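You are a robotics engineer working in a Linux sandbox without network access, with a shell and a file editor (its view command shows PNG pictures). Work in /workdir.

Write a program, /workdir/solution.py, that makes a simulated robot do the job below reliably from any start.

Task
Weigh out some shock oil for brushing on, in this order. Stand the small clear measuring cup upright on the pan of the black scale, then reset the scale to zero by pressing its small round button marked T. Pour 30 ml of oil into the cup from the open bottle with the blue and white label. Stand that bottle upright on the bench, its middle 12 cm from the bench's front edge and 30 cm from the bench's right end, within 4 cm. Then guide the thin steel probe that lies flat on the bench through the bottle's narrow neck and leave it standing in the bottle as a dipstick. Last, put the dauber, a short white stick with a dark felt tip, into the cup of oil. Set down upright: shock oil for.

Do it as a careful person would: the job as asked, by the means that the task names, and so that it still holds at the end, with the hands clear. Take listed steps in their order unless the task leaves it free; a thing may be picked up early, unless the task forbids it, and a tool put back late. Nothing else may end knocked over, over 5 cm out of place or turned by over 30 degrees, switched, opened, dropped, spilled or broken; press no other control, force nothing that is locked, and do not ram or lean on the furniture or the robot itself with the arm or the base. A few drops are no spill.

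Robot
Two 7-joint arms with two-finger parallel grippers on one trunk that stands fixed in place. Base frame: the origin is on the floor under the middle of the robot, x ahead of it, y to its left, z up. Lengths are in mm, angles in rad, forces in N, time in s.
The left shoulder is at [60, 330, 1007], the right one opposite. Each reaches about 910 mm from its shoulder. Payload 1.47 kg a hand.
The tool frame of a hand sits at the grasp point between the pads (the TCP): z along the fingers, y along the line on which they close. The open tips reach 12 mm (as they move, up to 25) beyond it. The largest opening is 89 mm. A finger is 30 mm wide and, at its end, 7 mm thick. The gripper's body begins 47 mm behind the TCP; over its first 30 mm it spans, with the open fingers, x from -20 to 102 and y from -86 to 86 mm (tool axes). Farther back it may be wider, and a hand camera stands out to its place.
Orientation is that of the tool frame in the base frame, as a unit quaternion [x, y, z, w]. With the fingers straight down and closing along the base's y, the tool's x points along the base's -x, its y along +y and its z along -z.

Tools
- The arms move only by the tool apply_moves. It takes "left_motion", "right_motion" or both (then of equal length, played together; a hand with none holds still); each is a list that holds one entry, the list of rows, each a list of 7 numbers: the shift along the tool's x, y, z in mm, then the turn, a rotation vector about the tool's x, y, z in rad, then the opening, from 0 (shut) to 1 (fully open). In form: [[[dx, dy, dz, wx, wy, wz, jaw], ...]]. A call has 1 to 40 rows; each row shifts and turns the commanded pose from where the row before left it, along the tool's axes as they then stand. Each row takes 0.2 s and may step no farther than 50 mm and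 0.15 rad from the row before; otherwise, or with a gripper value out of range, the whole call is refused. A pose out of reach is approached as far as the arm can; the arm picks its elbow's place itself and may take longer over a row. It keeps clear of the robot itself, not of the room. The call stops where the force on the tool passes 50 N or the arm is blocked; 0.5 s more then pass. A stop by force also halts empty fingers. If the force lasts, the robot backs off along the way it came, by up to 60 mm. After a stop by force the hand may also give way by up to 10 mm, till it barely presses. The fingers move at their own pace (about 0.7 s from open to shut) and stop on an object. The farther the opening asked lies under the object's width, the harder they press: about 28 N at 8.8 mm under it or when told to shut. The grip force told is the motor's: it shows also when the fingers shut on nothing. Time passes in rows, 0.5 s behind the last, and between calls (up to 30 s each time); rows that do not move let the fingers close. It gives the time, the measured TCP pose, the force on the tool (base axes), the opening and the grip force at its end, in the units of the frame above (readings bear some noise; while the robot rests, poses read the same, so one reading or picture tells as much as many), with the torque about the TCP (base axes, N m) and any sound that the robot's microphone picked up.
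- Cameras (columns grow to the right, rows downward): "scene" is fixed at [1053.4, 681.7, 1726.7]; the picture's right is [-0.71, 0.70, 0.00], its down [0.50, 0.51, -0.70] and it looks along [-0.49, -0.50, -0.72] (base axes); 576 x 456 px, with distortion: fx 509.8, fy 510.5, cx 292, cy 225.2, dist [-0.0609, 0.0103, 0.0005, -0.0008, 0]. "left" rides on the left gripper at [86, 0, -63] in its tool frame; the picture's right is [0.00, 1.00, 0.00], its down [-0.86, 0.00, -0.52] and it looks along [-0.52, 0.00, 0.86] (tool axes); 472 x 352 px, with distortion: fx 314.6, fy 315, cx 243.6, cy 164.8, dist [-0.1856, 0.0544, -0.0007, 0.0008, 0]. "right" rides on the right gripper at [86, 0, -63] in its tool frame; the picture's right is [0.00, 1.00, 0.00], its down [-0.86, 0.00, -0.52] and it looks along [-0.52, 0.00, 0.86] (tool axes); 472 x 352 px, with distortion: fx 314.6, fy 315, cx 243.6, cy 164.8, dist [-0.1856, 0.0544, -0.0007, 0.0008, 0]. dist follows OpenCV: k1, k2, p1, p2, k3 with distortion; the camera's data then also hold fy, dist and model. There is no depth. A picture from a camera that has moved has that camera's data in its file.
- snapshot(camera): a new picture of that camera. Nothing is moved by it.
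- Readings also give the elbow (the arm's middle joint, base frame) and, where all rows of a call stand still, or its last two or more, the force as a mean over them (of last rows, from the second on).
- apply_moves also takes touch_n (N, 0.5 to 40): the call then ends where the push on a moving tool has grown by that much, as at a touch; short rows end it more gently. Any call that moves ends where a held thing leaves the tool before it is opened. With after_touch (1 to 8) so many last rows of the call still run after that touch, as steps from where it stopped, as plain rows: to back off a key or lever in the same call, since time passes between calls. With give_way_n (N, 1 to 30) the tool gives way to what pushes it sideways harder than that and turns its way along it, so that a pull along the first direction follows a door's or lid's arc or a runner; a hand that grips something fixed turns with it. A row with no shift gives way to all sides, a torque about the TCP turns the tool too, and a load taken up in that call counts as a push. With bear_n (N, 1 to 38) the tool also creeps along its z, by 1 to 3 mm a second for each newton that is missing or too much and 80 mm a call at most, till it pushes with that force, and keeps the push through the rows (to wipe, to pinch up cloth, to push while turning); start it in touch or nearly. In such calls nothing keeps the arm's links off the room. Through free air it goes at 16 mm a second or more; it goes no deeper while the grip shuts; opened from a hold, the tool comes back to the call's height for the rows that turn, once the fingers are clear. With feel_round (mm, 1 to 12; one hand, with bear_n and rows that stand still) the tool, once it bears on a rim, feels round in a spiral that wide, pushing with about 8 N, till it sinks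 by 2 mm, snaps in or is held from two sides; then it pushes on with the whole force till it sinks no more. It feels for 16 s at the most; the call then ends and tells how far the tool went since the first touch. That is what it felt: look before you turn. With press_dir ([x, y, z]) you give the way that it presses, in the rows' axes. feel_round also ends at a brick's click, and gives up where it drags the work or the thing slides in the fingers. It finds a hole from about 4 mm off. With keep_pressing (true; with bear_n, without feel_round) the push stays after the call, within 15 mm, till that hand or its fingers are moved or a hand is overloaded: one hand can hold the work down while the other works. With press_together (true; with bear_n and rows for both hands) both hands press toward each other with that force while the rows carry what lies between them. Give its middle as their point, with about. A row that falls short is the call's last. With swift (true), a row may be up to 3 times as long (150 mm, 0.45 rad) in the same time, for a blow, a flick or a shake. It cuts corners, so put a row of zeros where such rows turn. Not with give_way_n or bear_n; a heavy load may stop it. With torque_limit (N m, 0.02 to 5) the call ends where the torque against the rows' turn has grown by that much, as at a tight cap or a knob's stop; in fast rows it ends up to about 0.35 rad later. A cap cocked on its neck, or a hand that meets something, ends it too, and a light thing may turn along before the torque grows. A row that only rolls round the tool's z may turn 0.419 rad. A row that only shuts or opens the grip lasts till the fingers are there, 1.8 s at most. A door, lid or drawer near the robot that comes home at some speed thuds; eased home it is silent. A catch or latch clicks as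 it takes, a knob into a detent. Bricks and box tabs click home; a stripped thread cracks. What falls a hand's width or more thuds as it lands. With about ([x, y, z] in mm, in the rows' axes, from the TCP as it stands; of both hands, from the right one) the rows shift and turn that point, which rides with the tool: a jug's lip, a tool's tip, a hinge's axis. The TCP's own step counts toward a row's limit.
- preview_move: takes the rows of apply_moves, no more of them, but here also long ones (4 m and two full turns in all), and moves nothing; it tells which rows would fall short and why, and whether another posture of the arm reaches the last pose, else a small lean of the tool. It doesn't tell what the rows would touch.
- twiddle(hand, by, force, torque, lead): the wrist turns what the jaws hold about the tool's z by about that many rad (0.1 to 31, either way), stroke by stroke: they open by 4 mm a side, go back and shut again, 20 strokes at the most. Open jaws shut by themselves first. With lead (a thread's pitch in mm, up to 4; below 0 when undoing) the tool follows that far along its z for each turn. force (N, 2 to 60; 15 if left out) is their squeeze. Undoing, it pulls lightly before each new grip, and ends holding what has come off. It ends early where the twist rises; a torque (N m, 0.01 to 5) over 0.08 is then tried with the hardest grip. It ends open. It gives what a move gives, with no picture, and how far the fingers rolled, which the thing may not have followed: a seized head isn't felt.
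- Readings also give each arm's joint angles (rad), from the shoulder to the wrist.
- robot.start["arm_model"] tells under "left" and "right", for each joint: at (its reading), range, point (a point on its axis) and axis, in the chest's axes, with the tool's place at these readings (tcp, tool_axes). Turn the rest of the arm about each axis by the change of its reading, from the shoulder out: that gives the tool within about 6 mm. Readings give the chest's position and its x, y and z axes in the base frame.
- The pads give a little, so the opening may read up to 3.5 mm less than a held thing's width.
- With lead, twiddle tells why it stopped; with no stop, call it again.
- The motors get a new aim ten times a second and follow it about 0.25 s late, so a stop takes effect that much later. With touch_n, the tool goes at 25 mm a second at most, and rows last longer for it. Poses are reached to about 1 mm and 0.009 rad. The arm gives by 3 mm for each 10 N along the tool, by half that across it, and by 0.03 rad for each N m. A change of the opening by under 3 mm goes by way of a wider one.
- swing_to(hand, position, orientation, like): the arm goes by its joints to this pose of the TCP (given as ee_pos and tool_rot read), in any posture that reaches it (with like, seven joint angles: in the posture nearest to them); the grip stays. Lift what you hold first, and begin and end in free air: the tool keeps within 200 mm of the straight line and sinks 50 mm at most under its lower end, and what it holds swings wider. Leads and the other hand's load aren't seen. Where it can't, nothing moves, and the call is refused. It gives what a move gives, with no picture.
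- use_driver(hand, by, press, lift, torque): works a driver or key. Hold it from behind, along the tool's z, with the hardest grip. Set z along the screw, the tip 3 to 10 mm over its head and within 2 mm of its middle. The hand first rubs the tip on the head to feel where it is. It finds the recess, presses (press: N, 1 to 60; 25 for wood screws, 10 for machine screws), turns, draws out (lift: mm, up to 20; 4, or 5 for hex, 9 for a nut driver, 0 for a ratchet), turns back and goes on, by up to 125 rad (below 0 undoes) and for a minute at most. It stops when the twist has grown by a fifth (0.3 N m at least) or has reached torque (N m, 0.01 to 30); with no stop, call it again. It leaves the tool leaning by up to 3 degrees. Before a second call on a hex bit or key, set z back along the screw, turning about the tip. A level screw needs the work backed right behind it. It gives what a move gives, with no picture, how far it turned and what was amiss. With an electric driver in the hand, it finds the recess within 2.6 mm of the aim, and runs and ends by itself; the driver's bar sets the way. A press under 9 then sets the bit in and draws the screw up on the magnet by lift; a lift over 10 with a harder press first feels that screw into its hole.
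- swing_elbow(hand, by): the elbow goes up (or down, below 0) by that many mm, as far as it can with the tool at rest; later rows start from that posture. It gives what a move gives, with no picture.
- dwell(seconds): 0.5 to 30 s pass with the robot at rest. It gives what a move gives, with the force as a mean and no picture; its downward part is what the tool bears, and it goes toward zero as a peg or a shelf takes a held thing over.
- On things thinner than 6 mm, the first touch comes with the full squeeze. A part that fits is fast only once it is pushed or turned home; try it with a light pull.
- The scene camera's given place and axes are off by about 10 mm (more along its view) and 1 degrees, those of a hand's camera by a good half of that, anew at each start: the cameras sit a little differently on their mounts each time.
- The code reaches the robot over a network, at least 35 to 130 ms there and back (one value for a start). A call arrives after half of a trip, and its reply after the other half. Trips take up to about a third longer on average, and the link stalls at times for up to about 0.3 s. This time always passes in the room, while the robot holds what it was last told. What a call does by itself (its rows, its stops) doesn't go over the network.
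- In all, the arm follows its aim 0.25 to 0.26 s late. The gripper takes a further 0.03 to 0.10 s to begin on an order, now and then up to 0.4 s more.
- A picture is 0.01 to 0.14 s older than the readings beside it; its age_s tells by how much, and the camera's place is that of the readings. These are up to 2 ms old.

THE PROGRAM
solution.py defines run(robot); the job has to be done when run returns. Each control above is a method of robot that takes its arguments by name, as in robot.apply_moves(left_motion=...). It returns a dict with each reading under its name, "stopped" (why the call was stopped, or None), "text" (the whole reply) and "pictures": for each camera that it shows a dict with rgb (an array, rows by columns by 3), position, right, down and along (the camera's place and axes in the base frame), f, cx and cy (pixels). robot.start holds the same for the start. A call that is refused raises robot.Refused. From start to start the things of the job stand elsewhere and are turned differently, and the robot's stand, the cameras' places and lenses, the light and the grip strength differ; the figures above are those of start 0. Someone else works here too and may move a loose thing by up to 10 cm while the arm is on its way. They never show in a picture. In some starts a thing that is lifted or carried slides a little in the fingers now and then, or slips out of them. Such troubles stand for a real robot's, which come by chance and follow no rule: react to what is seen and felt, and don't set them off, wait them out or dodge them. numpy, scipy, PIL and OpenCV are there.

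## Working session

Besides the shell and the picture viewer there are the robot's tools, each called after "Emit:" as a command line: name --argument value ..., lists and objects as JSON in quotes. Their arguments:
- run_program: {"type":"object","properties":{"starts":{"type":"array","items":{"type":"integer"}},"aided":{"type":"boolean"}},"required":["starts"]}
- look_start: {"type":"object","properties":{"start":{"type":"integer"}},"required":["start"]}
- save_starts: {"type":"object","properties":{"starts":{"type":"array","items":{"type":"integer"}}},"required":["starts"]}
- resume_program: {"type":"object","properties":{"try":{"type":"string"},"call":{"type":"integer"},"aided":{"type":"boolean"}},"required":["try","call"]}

Start 0 reads:
t: 0.0
left_ee_pos: [306.0, 244.1, 1165.8]
left_tool_rot: [0.0, 1.0, 0.0, 0.0]
left_wrist_force: [0.1, 0.0, -0.8]
left_moment: [-0.03, -0.01, 0.0]
left_finger_gap: 88.8
left_gripper_force: 0.0
left_joint angles: [1.161, -0.775, -0.424, 2.018, -0.304, 1.841, -2.375]
left_elbow: [12.5, 491.9, 1252.8]
right_ee_pos: [376.7, -106.5, 1153.9]
right_tool_rot: [0.0, 1.0, 0.0, 0.0]
right_wrist_force: [0.0, -0.2, -0.1]
right_moment: [-0.01, -0.02, 0.0]
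right_finger_gap: 88.8
right_gripper_force: 0.0
right_joint angles: [0.916, -0.274, -0.243, 1.775, -0.065, 1.632, -2.464]
right_elbow: [48.5, -361.4, 1298.7]
chest position: [-0.0, 0.1, 1007.1]
chest axes: [[1.0, -0.0002, 0.0], [0.0002, 1.0, 0.0], [0.0, 0.0, 1.0]]
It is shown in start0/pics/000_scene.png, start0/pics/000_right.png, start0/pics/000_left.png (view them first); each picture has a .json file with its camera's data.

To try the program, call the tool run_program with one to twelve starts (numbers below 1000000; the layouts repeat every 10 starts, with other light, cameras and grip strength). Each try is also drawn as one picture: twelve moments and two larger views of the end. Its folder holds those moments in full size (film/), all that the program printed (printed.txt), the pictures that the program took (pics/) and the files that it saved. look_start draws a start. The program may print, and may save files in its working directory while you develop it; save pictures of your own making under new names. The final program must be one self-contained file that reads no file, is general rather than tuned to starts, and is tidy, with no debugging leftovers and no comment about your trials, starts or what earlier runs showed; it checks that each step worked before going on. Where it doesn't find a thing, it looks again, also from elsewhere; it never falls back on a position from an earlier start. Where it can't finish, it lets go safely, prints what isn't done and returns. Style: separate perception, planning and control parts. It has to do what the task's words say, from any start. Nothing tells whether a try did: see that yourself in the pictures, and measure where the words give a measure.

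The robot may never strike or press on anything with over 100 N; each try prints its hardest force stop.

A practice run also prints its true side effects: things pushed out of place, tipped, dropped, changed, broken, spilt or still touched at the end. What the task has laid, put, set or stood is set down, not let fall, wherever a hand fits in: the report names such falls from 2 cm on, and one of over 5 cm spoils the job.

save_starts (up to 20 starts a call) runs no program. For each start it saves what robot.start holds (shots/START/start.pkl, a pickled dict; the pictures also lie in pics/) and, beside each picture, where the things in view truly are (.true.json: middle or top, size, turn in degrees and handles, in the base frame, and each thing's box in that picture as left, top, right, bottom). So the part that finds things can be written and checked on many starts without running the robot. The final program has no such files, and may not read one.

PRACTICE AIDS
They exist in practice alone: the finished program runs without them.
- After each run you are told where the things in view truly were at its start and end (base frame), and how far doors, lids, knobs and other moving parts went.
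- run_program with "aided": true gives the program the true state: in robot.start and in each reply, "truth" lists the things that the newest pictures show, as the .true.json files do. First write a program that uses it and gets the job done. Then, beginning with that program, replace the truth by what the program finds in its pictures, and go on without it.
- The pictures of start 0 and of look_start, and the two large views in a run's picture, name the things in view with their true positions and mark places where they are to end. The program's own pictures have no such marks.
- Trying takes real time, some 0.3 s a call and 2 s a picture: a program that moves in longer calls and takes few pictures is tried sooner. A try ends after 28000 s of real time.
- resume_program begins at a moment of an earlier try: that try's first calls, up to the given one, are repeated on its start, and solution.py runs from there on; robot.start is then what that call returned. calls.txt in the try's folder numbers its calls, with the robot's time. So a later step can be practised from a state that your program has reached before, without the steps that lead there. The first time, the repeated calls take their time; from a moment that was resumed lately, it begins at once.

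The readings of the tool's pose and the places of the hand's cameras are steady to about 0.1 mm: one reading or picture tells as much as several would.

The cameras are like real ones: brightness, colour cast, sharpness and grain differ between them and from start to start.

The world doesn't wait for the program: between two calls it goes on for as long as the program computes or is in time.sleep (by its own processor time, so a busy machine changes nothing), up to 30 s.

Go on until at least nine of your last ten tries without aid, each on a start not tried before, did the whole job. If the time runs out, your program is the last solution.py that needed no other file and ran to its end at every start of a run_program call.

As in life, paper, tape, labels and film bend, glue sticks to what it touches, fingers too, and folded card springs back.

```bash
cd /workdir; ls -laR . | head -50; cat start0/pics/*.json; nproc; free -g; python3 -V; python3 -c "import cv2, scipy, numpy; print(cv2.__version__, scipy.__version__, numpy.__version__)"
```

```text
.:
total 16
drwxr-xr-x  4 agent agent 4096 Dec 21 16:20 .
drwxr-xr-x 22 root  root  4096 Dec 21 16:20 ..
drwxr-xr-x  2 agent agent 4096 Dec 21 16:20 pics
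drwxr-xr-x  3 agent agent 4096 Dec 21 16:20 start0

./pics:
total 8
drwxr-xr-x 2 agent agent 4096 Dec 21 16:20 .
drwxr-xr-x 4 agent agent 4096 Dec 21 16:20 ..

./start0:
total 12
drwxr-xr-x 3 agent agent 4096 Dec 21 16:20 .
drwxr-xr-x 4 agent agent 4096 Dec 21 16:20 ..
drwxr-xr-x 2 agent agent 4096 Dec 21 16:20 pics

./start0/pics:
total 808
drwxr-xr-x 2 agent agent   4096 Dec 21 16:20 .
drwxr-xr-x 3 agent agent   4096 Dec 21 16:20 ..
-rw-r--r-- 1 agent agent    271 Jan  1  1970 000_left.json
-rw-r--r-- 1 agent agent 211984 Jan  1  1970 000_left.png
-rw-r--r-- 1 agent agent    275 Jan  1  1970 000_right.json
-rw-r--r-- 1 agent agent 215113 Jan  1  1970 000_right.png
-rw-r--r-- 1 agent agent    274 Jan  1  1970 000_scene.json
-rw-r--r-- 1 agent agent 373724 Jan  1  1970 000_scene.png
{"position": [220.0, 243.9, 1228.8], "right": [0.0008, 1.0, -0.0], "down": [0.8553, -0.0007, 0.5181], "along": [0.5181, -0.0004, -0.8553], "f": 314.6, "cx": 243.6, "cy": 164.8, "fy": 315.0, "dist": [-0.1856, 0.0544, -0.0007, 0.0008, 0], "model": "radial", "age_s": 0.042}{"position": [290.7, -105.2, 1216.7], "right": [0.0009, 1.0, -0.0004], "down": [0.8551, -0.0006, 0.5186], "along": [0.5186, -0.0009, -0.8551], "f": 314.6, "cx": 243.6, "cy": 164.8, "fy": 315.0, "dist": [-0.1856, 0.0544, -0.0007, 0.0008, 0], "model": "radial", "age_s": 0.026}{"position": [1053.4, 681.7, 1726.7], "right": [-0.7122, 0.702, 0.0], "down": [0.502, 0.5093, -0.6991], "along": [-0.4907, -0.4979, -0.7151], "f": 509.8, "cx": 292.0, "cy": 225.2, "fy": 510.5, "dist": [-0.0609, 0.0103, 0.0005, -0.0008, 0], "model": "radial", "age_s": 0.041}2
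               total        used        free      shared  buff/cache   available
Mem:               3           0           3           0           0           3
Swap:              0           0           0
Python 3.13.15
4.12.0 1.16.1 2.3.5
```

View /workdir/start0/pics/000_scene.png

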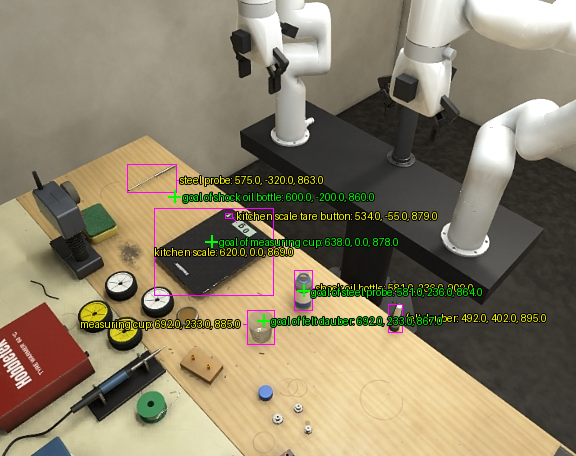

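View /workdir/start0/pics/000_right.png

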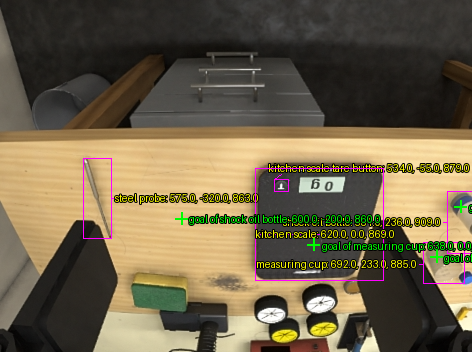

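View /workdir/start0/pics/000_left.png

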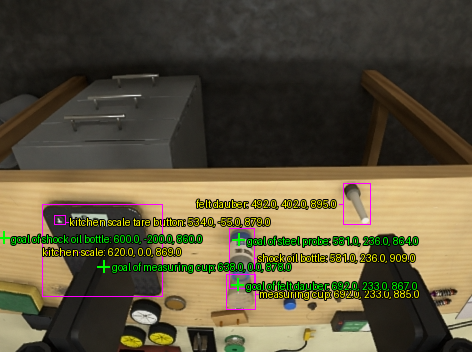

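Emit:
save_starts --starts '[0,1,2,3,4,5,6,7,8,9,10,11,12,13,14,15,16,17,18,19]'

```text
shots/0: start.pkl, pics/000_scene.true.json, pics/000_right.true.json, pics/000_left.true.json
shots/1: start.pkl, pics/000_scene.true.json, pics/000_right.true.json, pics/000_left.true.json
shots/2: start.pkl, pics/000_scene.true.json, pics/000_right.true.json, pics/000_left.true.json
shots/3: start.pkl, pics/000_scene.true.json, pics/000_right.true.json, pics/000_left.true.json
shots/4: start.pkl, pics/000_scene.true.json, pics/000_right.true.json, pics/000_left.true.json
shots/5: start.pkl, pics/000_scene.true.json, pics/000_right.true.json, pics/000_left.true.json
shots/6: start.pkl, pics/000_scene.true.json, pics/000_right.true.json, pics/000_left.true.json
shots/7: start.pkl, pics/000_scene.true.json, pics/000_right.true.json, pics/000_left.true.json
shots/8: start.pkl, pics/000_scene.true.json, pics/000_right.true.json, pics/000_left.true.json
shots/9: start.pkl, pics/000_scene.true.json, pics/000_right.true.json, pics/000_left.true.json
shots/10: start.pkl, pics/000_scene.true.json, pics/000_right.true.json, pics/000_left.true.json
shots/11: start.pkl, pics/000_scene.true.json, pics/000_right.true.json, pics/000_left.true.json
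shots/12: start.pkl, pics/000_scene.true.json, pics/000_right.true.json, pics/000_left.true.json
shots/13: start.pkl, pics/000_scene.true.json, pics/000_right.true.json, pics/000_left.true.json
shots/14: start.pkl, pics/000_scene.true.json, pics/000_right.true.json, pics/000_left.true.json
shots/15: start.pkl, pics/000_scene.true.json, pics/000_right.true.json, pics/000_left.true.json
shots/16: start.pkl, pics/000_scene.true.json, pics/000_right.true.json, pics/000_left.true.json
shots/17: start.pkl, pics/000_scene.true.json, pics/000_right.true.json, pics/000_left.true.json
shots/18: start.pkl, pics/000_scene.true.json, pics/000_right.true.json, pics/000_left.true.json
shots/19: start.pkl, pics/000_scene.true.json, pics/000_right.true.json, pics/000_left.true.json
```

```bash
cd /workdir; cat shots/0/pics/000_scene.true.json; echo; cat shots/0/pics/000_left.true.json; echo; python3 -c "
import pickle
d=pickle.load(open('shots/0/start.pkl','rb'))
for k,v in d.items():
    if k=='pictures':
        for c,p in v.items(): print(c,{a:(b if a!='rgb' else b.shape) for a,b in p.items()})
    else: print(k,':',v)
"
```

```text
{"time_s": 0.0, "things": [{"name": "measuring cup", "centre": [692.0, 233.0, 885.0], "size": [50.0, 49.0, 50.0], "yaw": 98.0, "tilt": 0, "foot_top_z": [860.0, 910.0], "box": [247, 310, 274, 344]}, {"name": "kitchen scale pan", "top": [638.0, 0.0, 878.0], "size": [146.0, 140.0], "yaw": -90.0}, {"name": "kitchen scale tare button", "centre": [534.0, -55.0, 879.0], "handles": [[534.0, -55.0, 881.0]], "moves": "slides", "axis": [0.0, 0.0, -1.0], "now": -0.0, "shut_open": [0.0, 2.0], "box": [225, 213, 232, 218]}, {"name": "shock oil bottle", "centre": [581.0, 236.0, 909.0], "size": [36.0, 36.0, 98.0], "yaw": -122.0, "tilt": 0, "foot_top_z": [860.0, 958.0], "box":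 [294, 270, 312, 310]}, {"name": "bench front", "top": [605.0, 100.0, 860.0], "size": [1100.0, 240.0], "yaw": -90.0}, {"name": "steel probe", "centre": [575.0, -320.0, 863.0], "size": [7.0, 7.0, 149.0], "yaw": -90.0, "tilt": 89, "foot_top_z": [859.0, 867.0], "box": [127, 164, 176, 192]}, {"name": "shock oil", "top": [581.0, 236.0, 864.0], "size": [22.0, 22.0], "yaw": -122.0}, {"name": "felt dauber", "centre": [492.0, 402.0, 895.0], "size": [22.0, 22.0, 70.0], "yaw": -155.0, "tilt": 0, "foot_top_z": [860.0, 930.0], "box": [388, 304, 402, 332]}, {"name": "kitchen scale", "centre": [620.0, 0.0, 869.0], "size": [170.0, 220.0, 18.0], "yaw": -90.0, "tilt": 0, "foot_top_z": [860.0, 878.0], "box": [154, 208, 273, 295]}]}
{"time_s": 0.0, "things": [{"name": "measuring cup", "centre": [692.0, 233.0, 885.0], "size": [50.0, 49.0, 50.0], "yaw": 98.0, "tilt": 0, "foot_top_z": [860.0, 910.0], "box": [226, 274, 255, 309]}, {"name": "kitchen scale pan", "top": [638.0, 0.0, 878.0], "size": [146.0, 140.0], "yaw": -90.0}, {"name": "kitchen scale tare button", "centre": [534.0, -55.0, 879.0], "handles": [[534.0, -55.0, 881.0]], "moves": "slides", "axis": [0.0, 0.0, -1.0], "now": -0.0, "shut_open": [0.0, 2.0], "box": [54, 215, 65, 224]}, {"name": "shock oil bottle", "centre": [581.0, 236.0, 909.0], "size": [36.0, 36.0, 98.0], "yaw": -122.0, "tilt": 0, "foot_top_z": [860.0, 958.0], "box": [229, 228, 254, 288]}, {"name": "bench front", "top": [605.0, 100.0, 860.0], "size": [1100.0, 240.0], "yaw": -90.0}, {"name": "steel probe", "centre": [575.0, -320.0, 863.0], "size": [7.0, 7.0, 149.0], "yaw": -90.0, "tilt": 89, "foot_top_z": [859.0, 867.0]}, {"name": "shock oil", "top": [581.0, 236.0, 864.0], "size": [22.0, 22.0], "yaw": -122.0}, {"name": "felt dauber", "centre": [492.0, 402.0, 895.0], "size":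 [22.0, 22.0, 70.0], "yaw": -155.0, "tilt": 0, "foot_top_z": [860.0, 930.0], "box": [343, 183, 370, 224]}, {"name": "kitchen scale", "centre": [620.0, 0.0, 869.0], "size": [170.0, 220.0, 18.0], "yaw": -90.0, "tilt": 0, "foot_top_z": [860.0, 878.0], "box": [42, 204, 162, 296]}]}
stopped : None
text : t: 0.0
left_ee_pos: [306.0, 244.1, 1165.8]
left_tool_rot: [0.0, 1.0, 0.0, 0.0]
left_wrist_force: [0.1, 0.0, -0.8]
left_moment: [-0.03, -0.01, 0.0]
left_finger_gap: 88.8
left_gripper_force: 0.0
left_joint angles: [1.161, -0.775, -0.424, 2.018, -0.304, 1.841, -2.375]
left_elbow: [12.5, 491.9, 1252.8]
right_ee_pos: [376.7, -106.5, 1153.9]
right_tool_rot: [0.0, 1.0, 0.0, 0.0]
right_wrist_force: [0.0, -0.2, -0.1]
right_moment: [-0.01, -0.02, 0.0]
right_finger_gap: 88.8
right_gripper_force: 0.0
right_joint angles: [0.916, -0.274, -0.243, 1.775, -0.065, 1.632, -2.464]
right_elbow: [48.5, -361.4, 1298.7]
chest position: [-0.0, 0.1, 1007.1]
chest axes: [[1.0, -0.0002, 0.0], [0.0002, 1.0, 0.0], [0.0, 0.0, 1.0]]
t : 0.0
left_ee_pos : [306.0, 244.1, 1165.8]
left_tool_rot : [0.0, 1.0, 0.0, 0.0]
left_wrist_force : [0.1, 0.0, -0.8]
left_moment : [-0.03, -0.01, 0.0]
left_finger_gap : 88.8
left_gripper_force : 0.0
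left_joint angles : [1.161, -0.775, -0.424, 2.018, -0.304, 1.841, -2.375]
left_elbow : [12.5, 491.9, 1252.8]
right_ee_pos : [376.7, -106.5, 1153.9]
right_tool_rot : [0.0, 1.0, 0.0, 0.0]
right_wrist_force : [0.0, -0.2, -0.1]
right_moment : [-0.01, -0.02, 0.0]
right_finger_gap : 88.8
right_gripper_force : 0.0
right_joint angles : [0.916, -0.274, -0.243, 1.775, -0.065, 1.632, -2.464]
right_elbow : [48.5, -361.4, 1298.7]
chest position : [-0.0, 0.1, 1007.1]
chest axes : [[1.0, -0.0002, 0.0], [0.0002, 1.0, 0.0], [0.0, 0.0, 1.0]]
scene {'position': array([1053.4,  681.7, 1726.7]), 'right': array([-0.7122,  0.702 ,  0.    ]), 'down': array([ 0.502 ,  0.5093, -0.6991]), 'along': array([-0.4907, -0.4979, -0.7151]), 'f': 509.8, 'cx': 292.0, 'cy': 225.2, 'fy': 510.5, 'dist': array([-0.0609,  0.0103,  0.0005, -0.0008,  0.    ]), 'model': 'radial', 'age_s': 0.041, 'rgb': (456, 576, 3)}
right {'position': array([ 290.7, -105.2, 1216.7]), 'right': array([ 9.e-04,  1.e+00, -4.e-04]), 'down': array([ 8.551e-01, -6.000e-04,  5.186e-01]), 'along': array([ 0.5186, -0.0009, -0.8551]), 'f': 314.6, 'cx': 243.6, 'cy': 164.8, 'fy': 315.0, 'dist': array([-0.1856,  0.0544, -0.0007,  0.0008,  0.    ]), 'model': 'radial', 'age_s': 0.026, 'rgb': (352, 472, 3)}
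left {'position': array([ 220. ,  243.9, 1228.8]), 'right': array([ 8.e-04,  1.e+00, -0.e+00]), 'down': array([ 8.553e-01, -7.000e-04,  5.181e-01]), 'along': array([ 5.181e-01, -4.000e-04, -8.553e-01]), 'f': 314.6, 'cx': 243.6, 'cy': 164.8, 'fy': 315.0, 'dist': array([-0.1856,  0.0544, -0.0007,  0.0008,  0.    ]), 'model': 'radial', 'age_s': 0.042, 'rgb': (352, 472, 3)}
arm_model : {'left': {'at': [1.16064, -0.7751, -0.42342, 2.01673, -0.30299, 1.84167, -2.37592], 'range': [[-3.05433, 3.05433], [-2.02458, 2.05949], [-3.05433, 3.05433], [-0.05236, 3.15905], [-3.05433, 3.05433], [-1.65806, 3.10669], [-3.05433, 3.05433]], 'point': [[60.0, 330.0, 0.0], [60.0, 330.0, 0.0], [-21.8, 518.0, 209.3], [11.6, 495.3, 242.8], [251.3, 296.9, 405.7], [251.3, 296.9, 405.7], [306.1, 244.3, 308.7]], 'axis': [[0.0, 0.0, -1.0], [0.9171, 0.3988, 0.0], [0.2791, -0.6418, -0.7143], [0.7191, 0.6327, -0.2875], [-0.6946, 0.6678, -0.2675], [0.6931, 0.7208, 0.0], [0.0, 0.0, 1.0]], 'slides': [False, False, False, False, False, False, False], 'tcp': [306.1, 244.3, 158.9], 'tool_axes': [[-1.0, 0.0001, 0.0], [0.0001, 1.0, 0.0], [0.0, 0.0, -1.0]]}, 'right': {'at': [0.9156, -0.27349, -0.24295, 1.77552, -0.06528, 1.63171, -2.46423], 'range': [[-3.05433, 3.05433], [-2.02458, 2.05949], [-3.05433, 3.05433], [-0.05236, 3.15905], [-3.05433, 3.05433], [-1.65806, 3.10669], [-3.05433, 3.05433]], 'point': [[60.0, -330.0, 0.0], [60.0, -330.0, 0.0], [11.8, -392.7, 282.1], [51.7, -361.5, 295.9], [317.6, -154.2, 393.9], [317.6, -154.2, 393.9], [376.8, -106.5, 296.9]], 'axis': [[0.0, 0.0, 1.0], [-0.7929, 0.6093, 0.0], [-0.1646, -0.2141, 0.9628], [-0.6285, 0.7751, 0.065], [0.7778, 0.6255, 0.061], [-0.6267, 0.7793, -0.0001], [0.0001, 0.0, -1.0]], 'slides': [False, False, False, False, False, False, False], 'tcp': [376.8, -106.5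, 147.2], 'tool_axes': [[-1.0, 0.0001, -0.0001], [0.0001, 1.0, 0.0], [0.0001, 0.0, -1.0]]}}
```

```bash
cd /workdir; mkdir -p tmp; python3 -c "
import pickle,cv2,numpy as np
for g,name in ((range(0,4),'a'),(range(4,8),'b'),(range(8,12),'c')):
    ims=[pickle.load(open(f'shots/{s}/start.pkl','rb'))['pictures']['scene']['rgb'] for s in g]
    print([i.shape for i in ims])
    im=np.vstack([np.hstack(ims[:2]),np.hstack(ims[2:])])
    cv2.imwrite(f'tmp/scene_{name}.png',cv2.resize(im[...,::-1],None,fx=1.5,fy=1.5,interpolation=cv2.INTER_CUBIC))
"
```

```text
[(456, 576, 3), (456, 576, 3), (456, 576, 3), (456, 576, 3)]
[(456, 576, 3), (456, 576, 3), (456, 576, 3), (456, 576, 3)]
[(456, 576, 3), (456, 576, 3), (456, 576, 3), (456, 576, 3)]
```

View /workdir/tmp/scene_a.png

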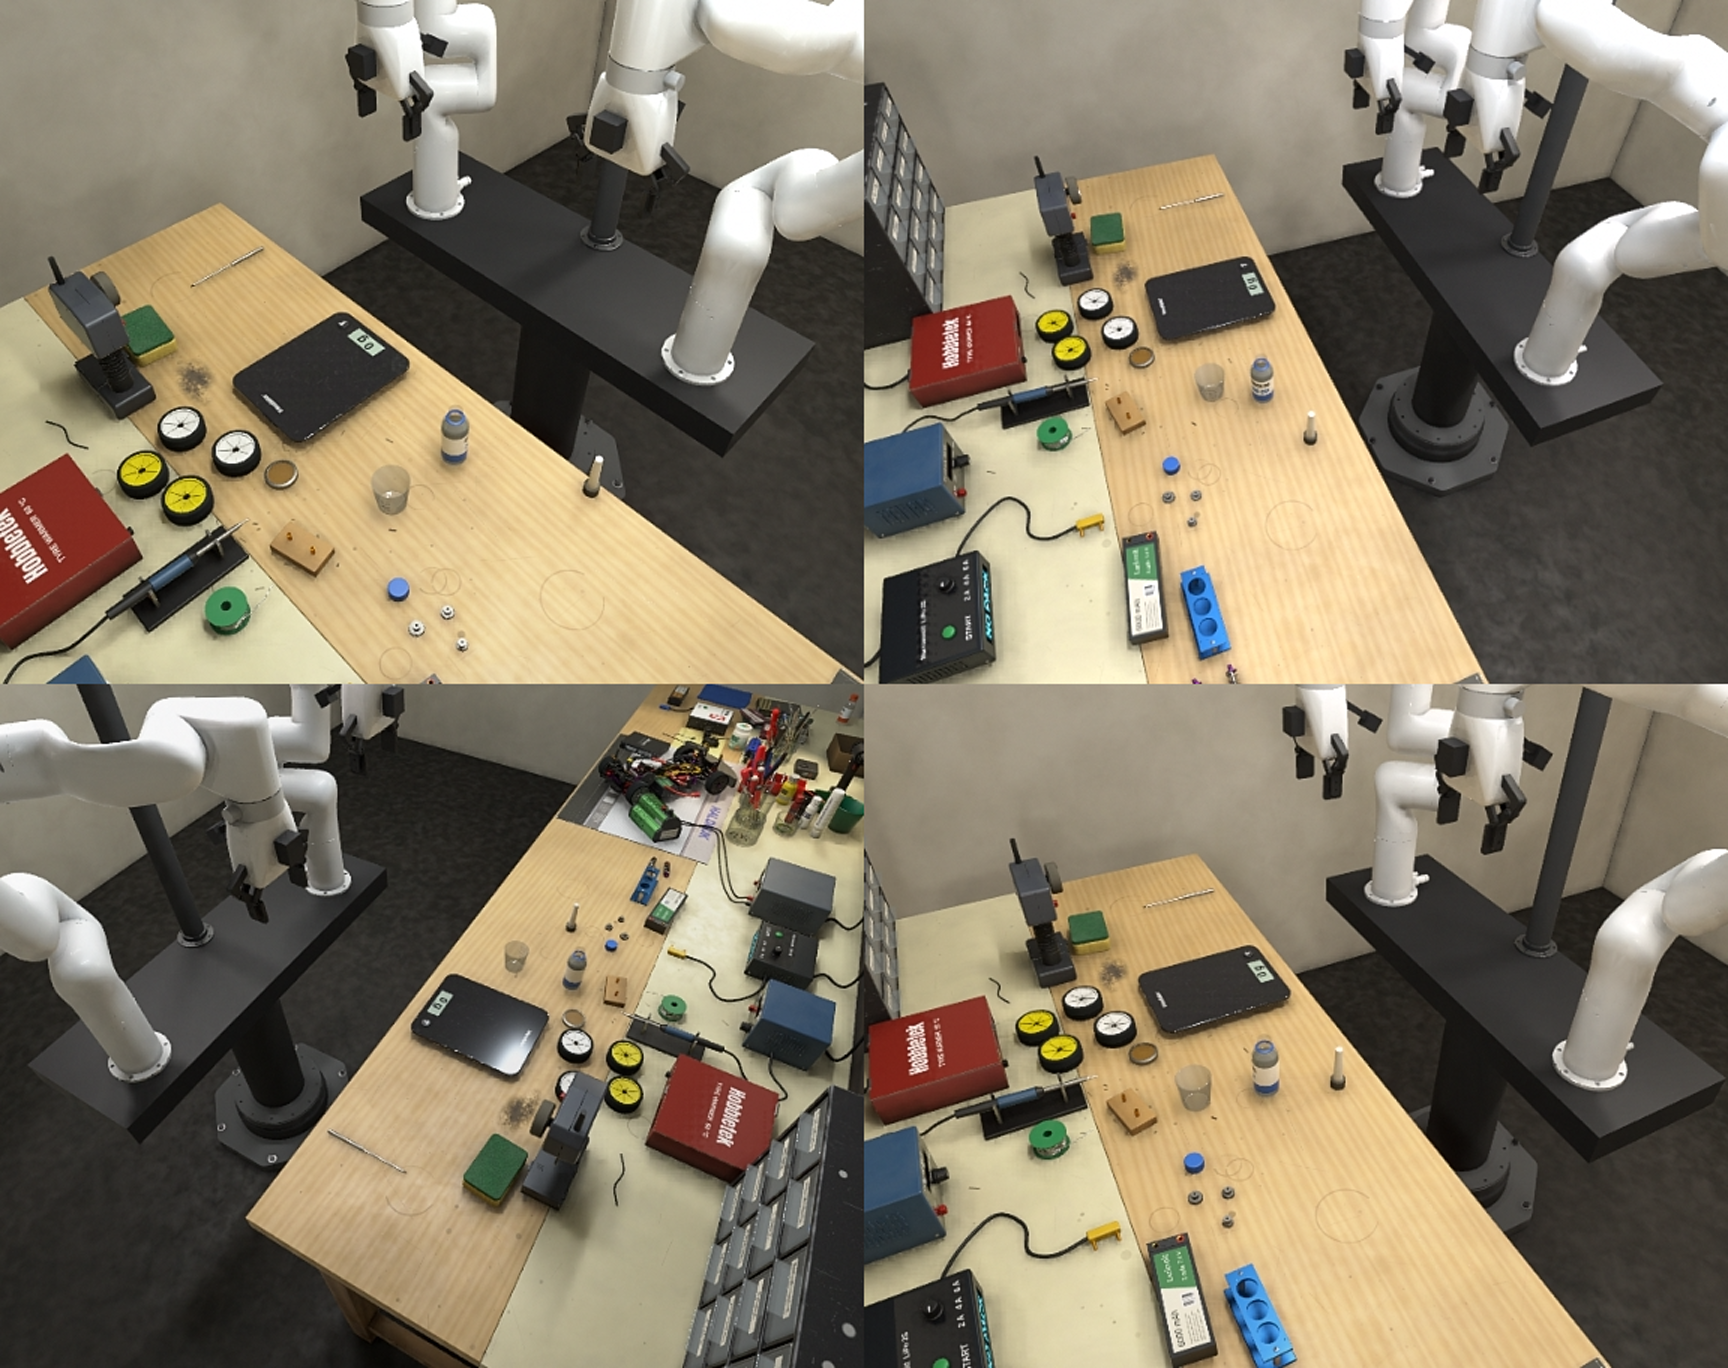

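```bash
cd /workdir; python3 -c "
import json,pickle,numpy as np
for s in range(20):
    th={}
    for c in ('scene','left','right'):
        for t in json.load(open(f'shots/{s}/pics/000_{c}.true.json'))['things']: th[t['name']]=t
    d=pickle.load(open(f'shots/{s}/start.pkl','rb'))
    print('==',s, 'L',d['left_ee_pos'],'R',d['right_ee_pos'],'chest',d['chest position'], 'cam',d['pictures']['scene']['position'],d['pictures']['scene']['along'],d['pictures']['scene']['f'],d['pictures']['left']['f'])
    if s<11:
      for n,t in sorted(th.items()): print('   ',n,t.get('centre',t.get('top')),t.get('size'),t.get('yaw'),t.get('tilt'))
"
```

```text
== 0 L [306.0, 244.1, 1165.8] R [376.7, -106.5, 1153.9] chest [-0.0, 0.1, 1007.1] cam [1053.4  681.7 1726.7] [-0.4907 -0.4979 -0.7151] 509.8 314.6
    bench front [605.0, 100.0, 860.0] [1100.0, 240.0] -90.0 None
    felt dauber [492.0, 402.0, 895.0] [22.0, 22.0, 70.0] -155.0 0
    kitchen scale [620.0, 0.0, 869.0] [170.0, 220.0, 18.0] -90.0 0
    kitchen scale pan [638.0, 0.0, 878.0] [146.0, 140.0] -90.0 None
    kitchen scale tare button [534.0, -55.0, 879.0] None None None
    measuring cup [692.0, 233.0, 885.0] [50.0, 49.0, 50.0] 98.0 0
    shock oil [581.0, 236.0, 864.0] [22.0, 22.0] -122.0 None
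    shock oil bottle [581.0, 236.0, 909.0] [36.0, 36.0, 98.0] -122.0 0
    steel probe [575.0, -320.0, 863.0] [7.0, 7.0, 149.0] -90.0 89
== 1 L [299.1, 252.9, 1200.1] R [318.7, -30.7, 1141.9] chest [-0.0, 0.3, 1006.9] cam [ 823.8  911.1 1725.3] [-0.2314 -0.6193 -0.7502] 418.8 314.6
    bench front [655.0, 150.0, 860.0] [1100.0, 240.0] -90.0 None
    felt dauber [603.0, 405.0, 895.0] [22.0, 22.0, 70.0] 143.0 0
    kitchen scale pan [688.0, 50.0, 878.0] [146.0, 140.0] -90.0 None
    kitchen scale tare button [584.0, -5.0, 879.0] None None None
    measuring cup [724.0, 264.0, 885.0] [50.0, 49.0, 50.0] 153.0 0
    shock oil [646.0, 298.0, 864.0] [22.0, 22.0] 146.0 None
    shock oil bottle [646.0, 298.0, 909.0] [36.0, 36.0, 98.0] 146.0 0
    steel probe [626.0, -270.0, 863.0] [7.0, 7.0, 149.0] -90.0 89
== 2 L [344.9, 184.9, 1223.0] R [368.7, -132.0, 1142.6] chest [-0.0, 0.1, 1007.1] cam [ 907.6 -630.2 1717.8] [-0.303   0.548  -0.7796] 380.2 314.6
    bench front [655.0, 100.0, 860.0] [1100.0, 240.0] -90.0 None
    felt dauber [724.0, 343.0, 895.0] [22.0, 22.0, 70.0] -67.0 0
    kitchen scale [670.0, 0.0, 869.0] [170.0, 220.0, 18.0] -90.0 0
    kitchen scale pan [688.0, 0.0, 878.0] [146.0, 140.0] -90.0 None
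    kitchen scale tare button [584.0, -55.0, 879.0] None None None
    measuring cup [662.0, 175.0, 885.0] [50.0, 49.0, 50.0] 145.0 0
    shock oil [783.0, 186.0, 864.0] [22.0, 22.0] 147.0 None
    shock oil bottle [783.0, 186.0, 909.0] [36.0, 36.0, 98.0] 147.0 0
    steel probe [626.0, -320.0, 863.0] [7.0, 7.0, 149.0] -90.0 89
== 3 L [321.3, 224.0, 1187.3] R [379.9, -94.7, 1150.0] chest [0.1, -0.2, 1007.0] cam [ 896.5  916.8 1584.9] [-0.3452 -0.6888 -0.6375] 467.5 314.6
    bench front [605.0, 100.0, 860.0] [1100.0, 240.0] -90.0 None
    felt dauber [536.0, 281.0, 895.0] [22.0, 22.0, 70.0] -118.0 0
    kitchen scale [620.0, 0.0, 869.0] [170.0, 220.0, 18.0] -90.0 0
    kitchen scale pan [638.0, 0.0, 878.0] [146.0, 140.0] -90.0 None
    kitchen scale tare button [534.0, -55.0, 879.0] None None None
    measuring cup [730.0, 225.0, 885.0] [50.0, 49.0, 50.0] -107.0 0
    shock oil [632.0, 245.0, 864.0] [22.0, 22.0] 54.0 None
    shock oil bottle [632.0, 245.0, 909.0] [36.0, 36.0, 98.0] 54.0 0
    steel probe [576.0, -320.0, 863.0] [7.0, 7.0, 149.0] -90.0 89
== 4 L [280.4, 273.2, 1209.1] R [385.7, -67.4, 1204.1] chest [-0.0, 0.1, 1007.0] cam [1174.7 -339.2 1733.5] [-0.5451  0.3743 -0.7502] 407.3 314.6
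    bench front [655.0, 150.0, 860.0] [1100.0, 240.0] -90.0 None
    felt dauber [568.0, 552.0, 895.0] [22.0, 22.0, 70.0] -104.0 0
    kitchen scale pan [688.0, 50.0, 878.0] [146.0, 140.0] -90.0 None
    kitchen scale tare button [584.0, -5.0, 879.0] None None None
    measuring cup [603.0, 223.0, 885.0] [50.0, 49.0, 50.0] 36.0 0
    shock oil [677.0, 269.0, 864.0] [22.0, 22.0] 146.0 None
    shock oil bottle [677.0, 269.0, 909.0] [36.0, 36.0, 98.0] 146.0 0
    steel probe [626.0, -270.0, 863.0] [7.0, 7.0, 149.0] -90.0 89
== 5 L [329.5, 211.6, 1224.5] R [317.7, -40.5, 1223.4] chest [-0.2, 0.3, 1007.1] cam [1037.2  624.1 1853.3] [-0.4334 -0.4214 -0.7966] 470.8 314.6
    bench front [655.0, 150.0, 860.0] [1100.0, 240.0] -90.0 None
    felt dauber [690.0, 442.0, 895.0] [22.0, 22.0, 70.0] 14.0 0
    kitchen scale pan [688.0, 50.0, 878.0] [146.0, 140.0] -90.0 None
    kitchen scale tare button [584.0, -5.0, 879.0] None None None
    measuring cup [683.0, 247.0, 885.0] [50.0, 49.0, 50.0] -110.0 0
    shock oil [783.0, 237.0, 864.0] [22.0, 22.0] 174.0 None
    shock oil bottle [783.0, 237.0, 909.0] [36.0, 36.0, 98.0] 174.0 0
    steel probe [625.0, -270.0, 863.0] [7.0, 7.0, 149.0] -90.0 89
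== 6 L [340.7, 192.8, 1197.1] R [313.0, -68.8, 1233.3] chest [-0.0, -0.2, 1006.9] cam [ 946.8 -618.2 1743.7] [-0.3168  0.5331 -0.7845] 373.5 314.6
    bench front [705.0, 100.0, 860.0] [1100.0, 240.0] -90.0 None
    felt dauber [693.0, 438.0, 895.0] [22.0, 22.0, 70.0] -104.0 0
    kitchen scale pan [738.0, 0.0, 878.0] [146.0, 140.0] -90.0 None
    kitchen scale tare button [634.0, -55.0, 879.0] None None None
    measuring cup [690.0, 164.0, 885.0] [50.0, 49.0, 50.0] 130.0 0
    shock oil [810.0, 238.0, 864.0] [22.0, 22.0] -121.0 None
    shock oil bottle [810.0, 238.0, 909.0] [36.0, 36.0, 98.0] -121.0 0
    steel probe [675.0, -320.0, 863.0] [7.0, 7.0, 149.0] -90.0 89
== 7 L [318.6, 636.1, 1205.5] R [311.7, -74.7, 1245.5] chest [0.0, 0.0, 1007.0] cam [1010.  -696.  1580.7] [-0.4159  0.6482 -0.6379] 365.8 314.6
    bench front [655.0, 100.0, 860.0] [1100.0, 240.0] -90.0 None
    felt dauber [622.0, 128.0, 895.0] [22.0, 22.0, 70.0] -117.0 0
    kitchen scale pan [688.0, 0.0, 878.0] [146.0, 140.0] -90.0 None
    kitchen scale tare button [584.0, -55.0, 879.0] None None None
    measuring cup [766.0, 222.0, 885.0] [50.0, 49.0, 50.0] -15.0 0
    shock oil [696.0, 201.0, 864.0] [22.0, 22.0] -87.0 None
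    shock oil bottle [696.0, 201.0, 909.0] [36.0, 36.0, 98.0] -87.0 0
    steel probe [626.0, -320.0, 863.0] [7.0, 7.0, 149.0] -90.0 89
== 8 L [310.2, 239.0, 1220.6] R [306.1, -94.6, 1248.8] chest [0.1, -0.0, 1007.1] cam [ 928.  1021.  1565.1] [-0.2999 -0.7471 -0.5932] 416.9 314.6
    bench front [705.0, 150.0, 860.0] [1100.0, 240.0] -90.0 None
    felt dauber [614.0, 239.0, 895.0] [22.0, 22.0, 70.0] -173.0 0
    kitchen scale pan [738.0, 50.0, 878.0] [146.0, 140.0] -90.0 None
    kitchen scale tare button [634.0, -5.0, 879.0] None None None
    measuring cup [703.0, 186.0, 885.0] [50.0, 49.0, 50.0] -167.0 0
    shock oil [821.0, 292.0, 864.0] [22.0, 22.0] -39.0 None
    shock oil bottle [821.0, 292.0, 909.0] [36.0, 36.0, 98.0] -39.0 0
    steel probe [676.0, -270.0, 863.0] [7.0, 7.0, 149.0] -90.0 89
== 9 L [328.0, 213.8, 1152.4] R [369.1, -130.9, 1189.9] chest [0.0, -0.2, 1007.0] cam [1044.9 1241.6 1779.4] [-0.3209 -0.7329 -0.5999] 570.7 314.6
    bench front [655.0, 150.0, 860.0] [1100.0, 240.0] -90.0 None
    felt dauber [561.0, 164.0, 895.0] [22.0, 22.0, 70.0] 117.0 0
    kitchen scale pan [688.0, 50.0, 878.0] [146.0, 140.0] -90.0 None
    kitchen scale tare button [584.0, -5.0, 879.0] None None None
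    measuring cup [747.0, 197.0, 885.0] [50.0, 49.0, 50.0] -125.0 0
    shock oil [676.0, 268.0, 864.0] [22.0, 22.0] 74.0 None
    shock oil bottle [676.0, 268.0, 909.0] [36.0, 36.0, 98.0] 74.0 0
    steel probe [625.0, -270.0, 863.0] [7.0, 7.0, 149.0] -90.0 89
== 10 L [322.0, 222.9, 1239.0] R [314.7, -60.7, 1227.1] chest [0.1, 0.2, 1007.0] cam [ 809.2  895.4 1678. ] [-0.2954 -0.6477 -0.7023] 428.4 314.6
    bench front [605.0, 100.0, 860.0] [1100.0, 240.0] -90.0 None
    felt dauber [492.0, 402.0, 895.0] [22.0, 22.0, 70.0] -155.0 0
    kitchen scale pan [638.0, 0.0, 878.0] [146.0, 140.0] -90.0 None
    kitchen scale tare button [534.0, -55.0, 879.0] None None None
    measuring cup [692.0, 233.0, 885.0] [50.0, 49.0, 50.0] 98.0 0
    shock oil [581.0, 236.0, 864.0] [22.0, 22.0] -122.0 None
    shock oil bottle [581.0, 236.0, 909.0] [36.0, 36.0, 98.0] -122.0 0
    steel probe [575.0, -320.0, 863.0] [7.0, 7.0, 149.0] -90.0 89
== 11 L [369.6, 344.7, 1236.8] R [457.6, -69.3, 1151.3] chest [-0.0, -0.1, 1007.0] cam [ 929.6  886.5 1706.8] [-0.3097 -0.6052 -0.7334] 455.6 314.6
== 12 L [340.8, 192.6, 1204.6] R [371.0, -125.9, 1231.6] chest [-0.0, 0.1, 1007.0] cam [ 624.5 -792.8 1596.3] [-0.0753  0.7362 -0.6726] 390.5 314.6
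== 13 L [323.5, 220.3, 1244.9] R [384.6, -72.3, 1157.2] chest [-0.1, 0.1, 1007.0] cam [ 754.1 -596.2 1806.2] [-0.2036  0.5142 -0.8331] 373.3 314.6
== 14 L [288.7, 264.6, 1197.4] R [458.1, -65.7, 1153.2] chest [0.1, -0.1, 1007.4] cam [ 549.3 1041.2 1623.4] [-0.064  -0.7265 -0.6842] 415.1 314.6
== 15 L [327.8, 214.8, 1175.8] R [310.0, -81.3, 1246.6] chest [0.0, 0.1, 1006.8] cam [ 881.9 -611.2 1712. ] [-0.3058  0.567  -0.7648] 381.1 314.6
== 16 L [337.5, 198.6, 1201.5] R [380.1, -93.3, 1180.2] chest [-0.1, -0.1, 1006.8] cam [ 915.1  884.5 1678.8] [-0.274  -0.6429 -0.7153] 436.3 314.6
== 17 L [329.6, 211.5, 1162.1] R [364.7, -142.3, 1236.2] chest [0.0, -0.0, 1007.1] cam [ 664.2 -776.4 1625. ] [-0.1106  0.6893 -0.716 ] 420.2 314.6
== 18 L [343.2, 189.2, 1212.7] R [387.1, -60.1, 1218.8] chest [0.1, 0.1, 1007.0] cam [1202.7  812.6 1601.5] [-0.5965 -0.5452 -0.589 ] 514.9 314.6
== 19 L [315.5, 232.0, 1200.7] R [382.9, -81.9, 1167.6] chest [-0.2, -0.1, 1007.1] cam [1051.8 -274.  1870.5] [-0.4089  0.3    -0.8619] 416.1 314.6
```

View /workdir/tmp/scene_b.png

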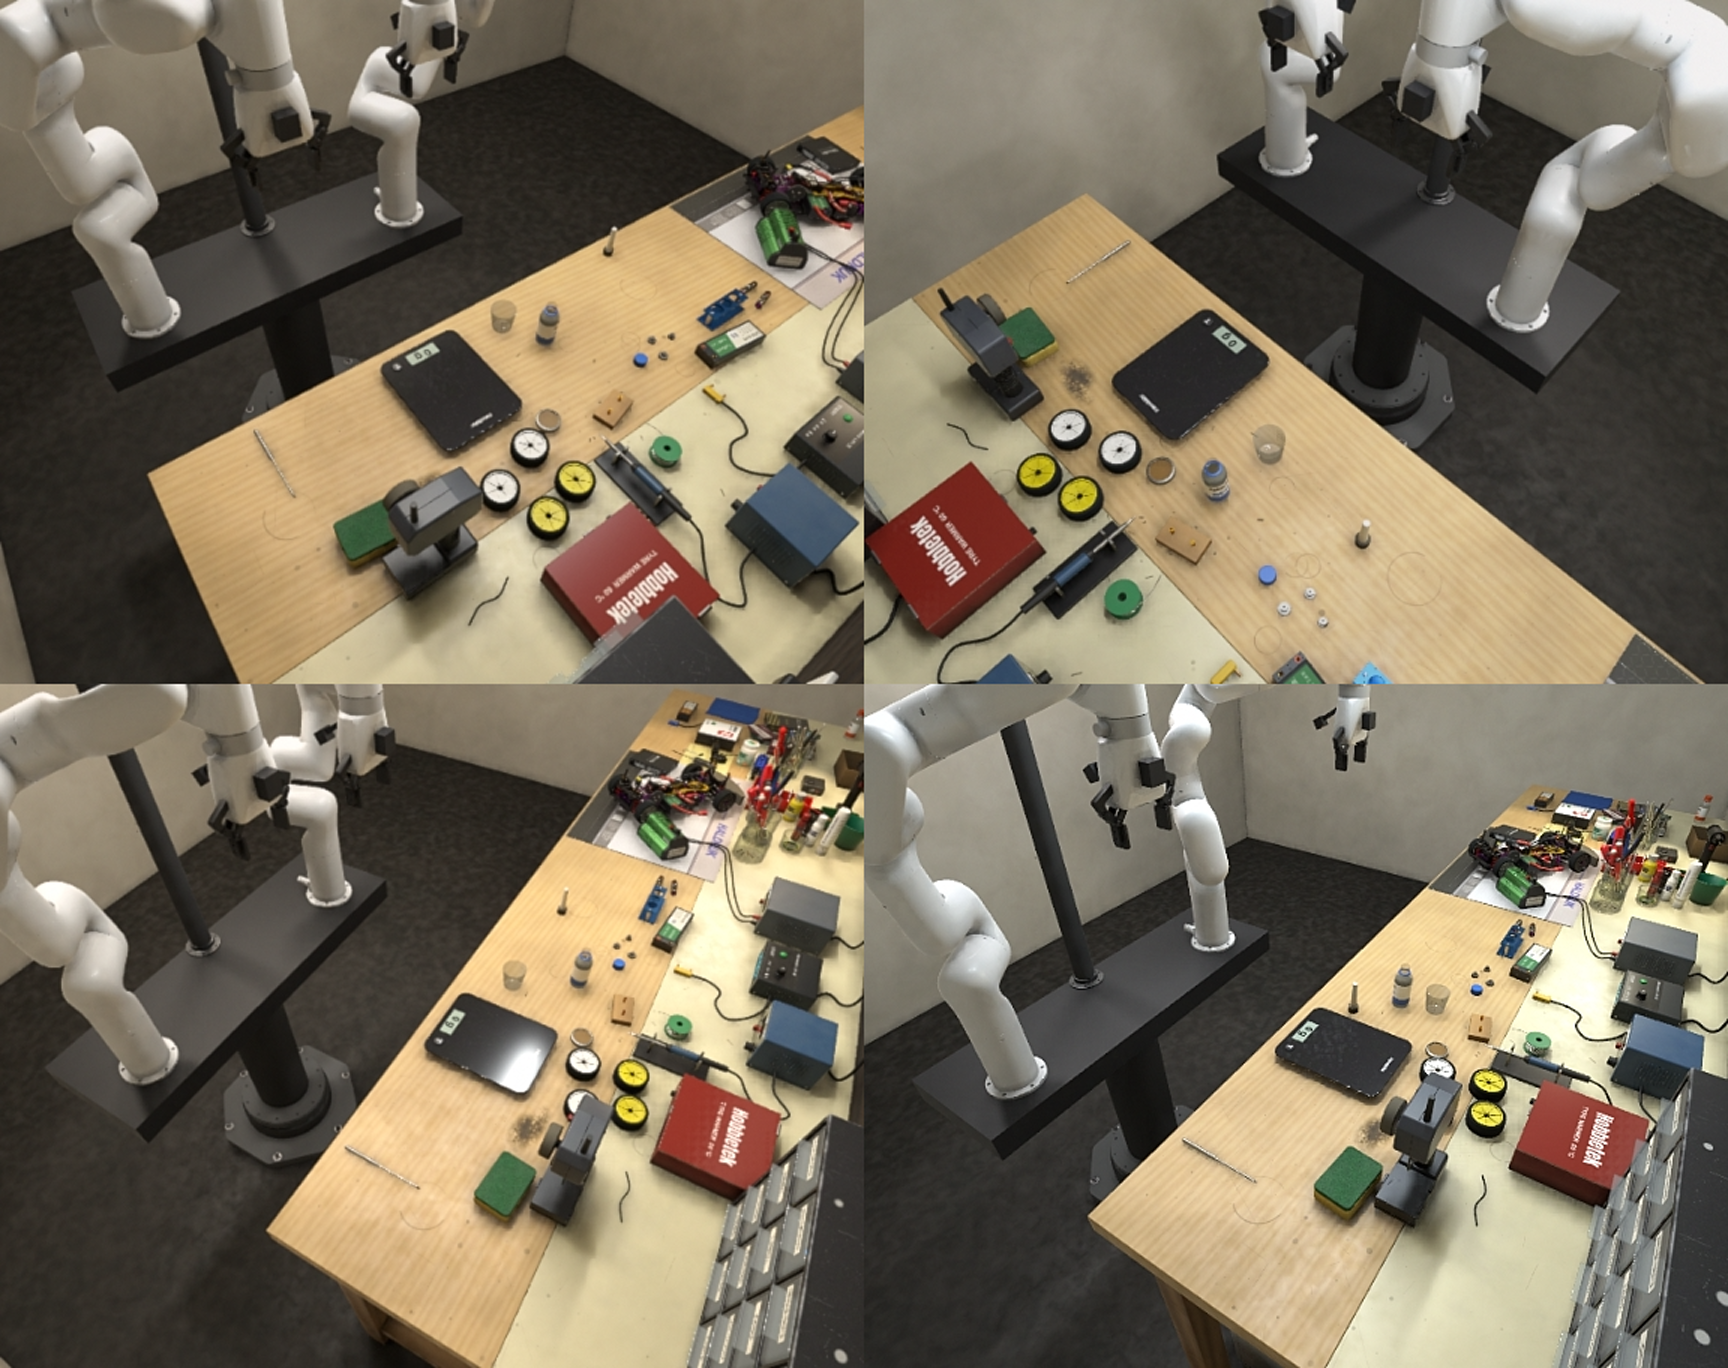

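```bash
cd /workdir; python3 -c "
import pickle,cv2,numpy as np
rows=[]
for s in (0,1,2):
    p=pickle.load(open(f'shots/{s}/start.pkl','rb'))['pictures']
    rows.append(np.hstack([p['right']['rgb'],p['left']['rgb']]))
cv2.imwrite('tmp/hands.png',cv2.resize(np.vstack(rows)[...,::-1],None,fx=1.5,fy=1.5,interpolation=cv2.INTER_CUBIC))
"
```

```text
(no output)
```

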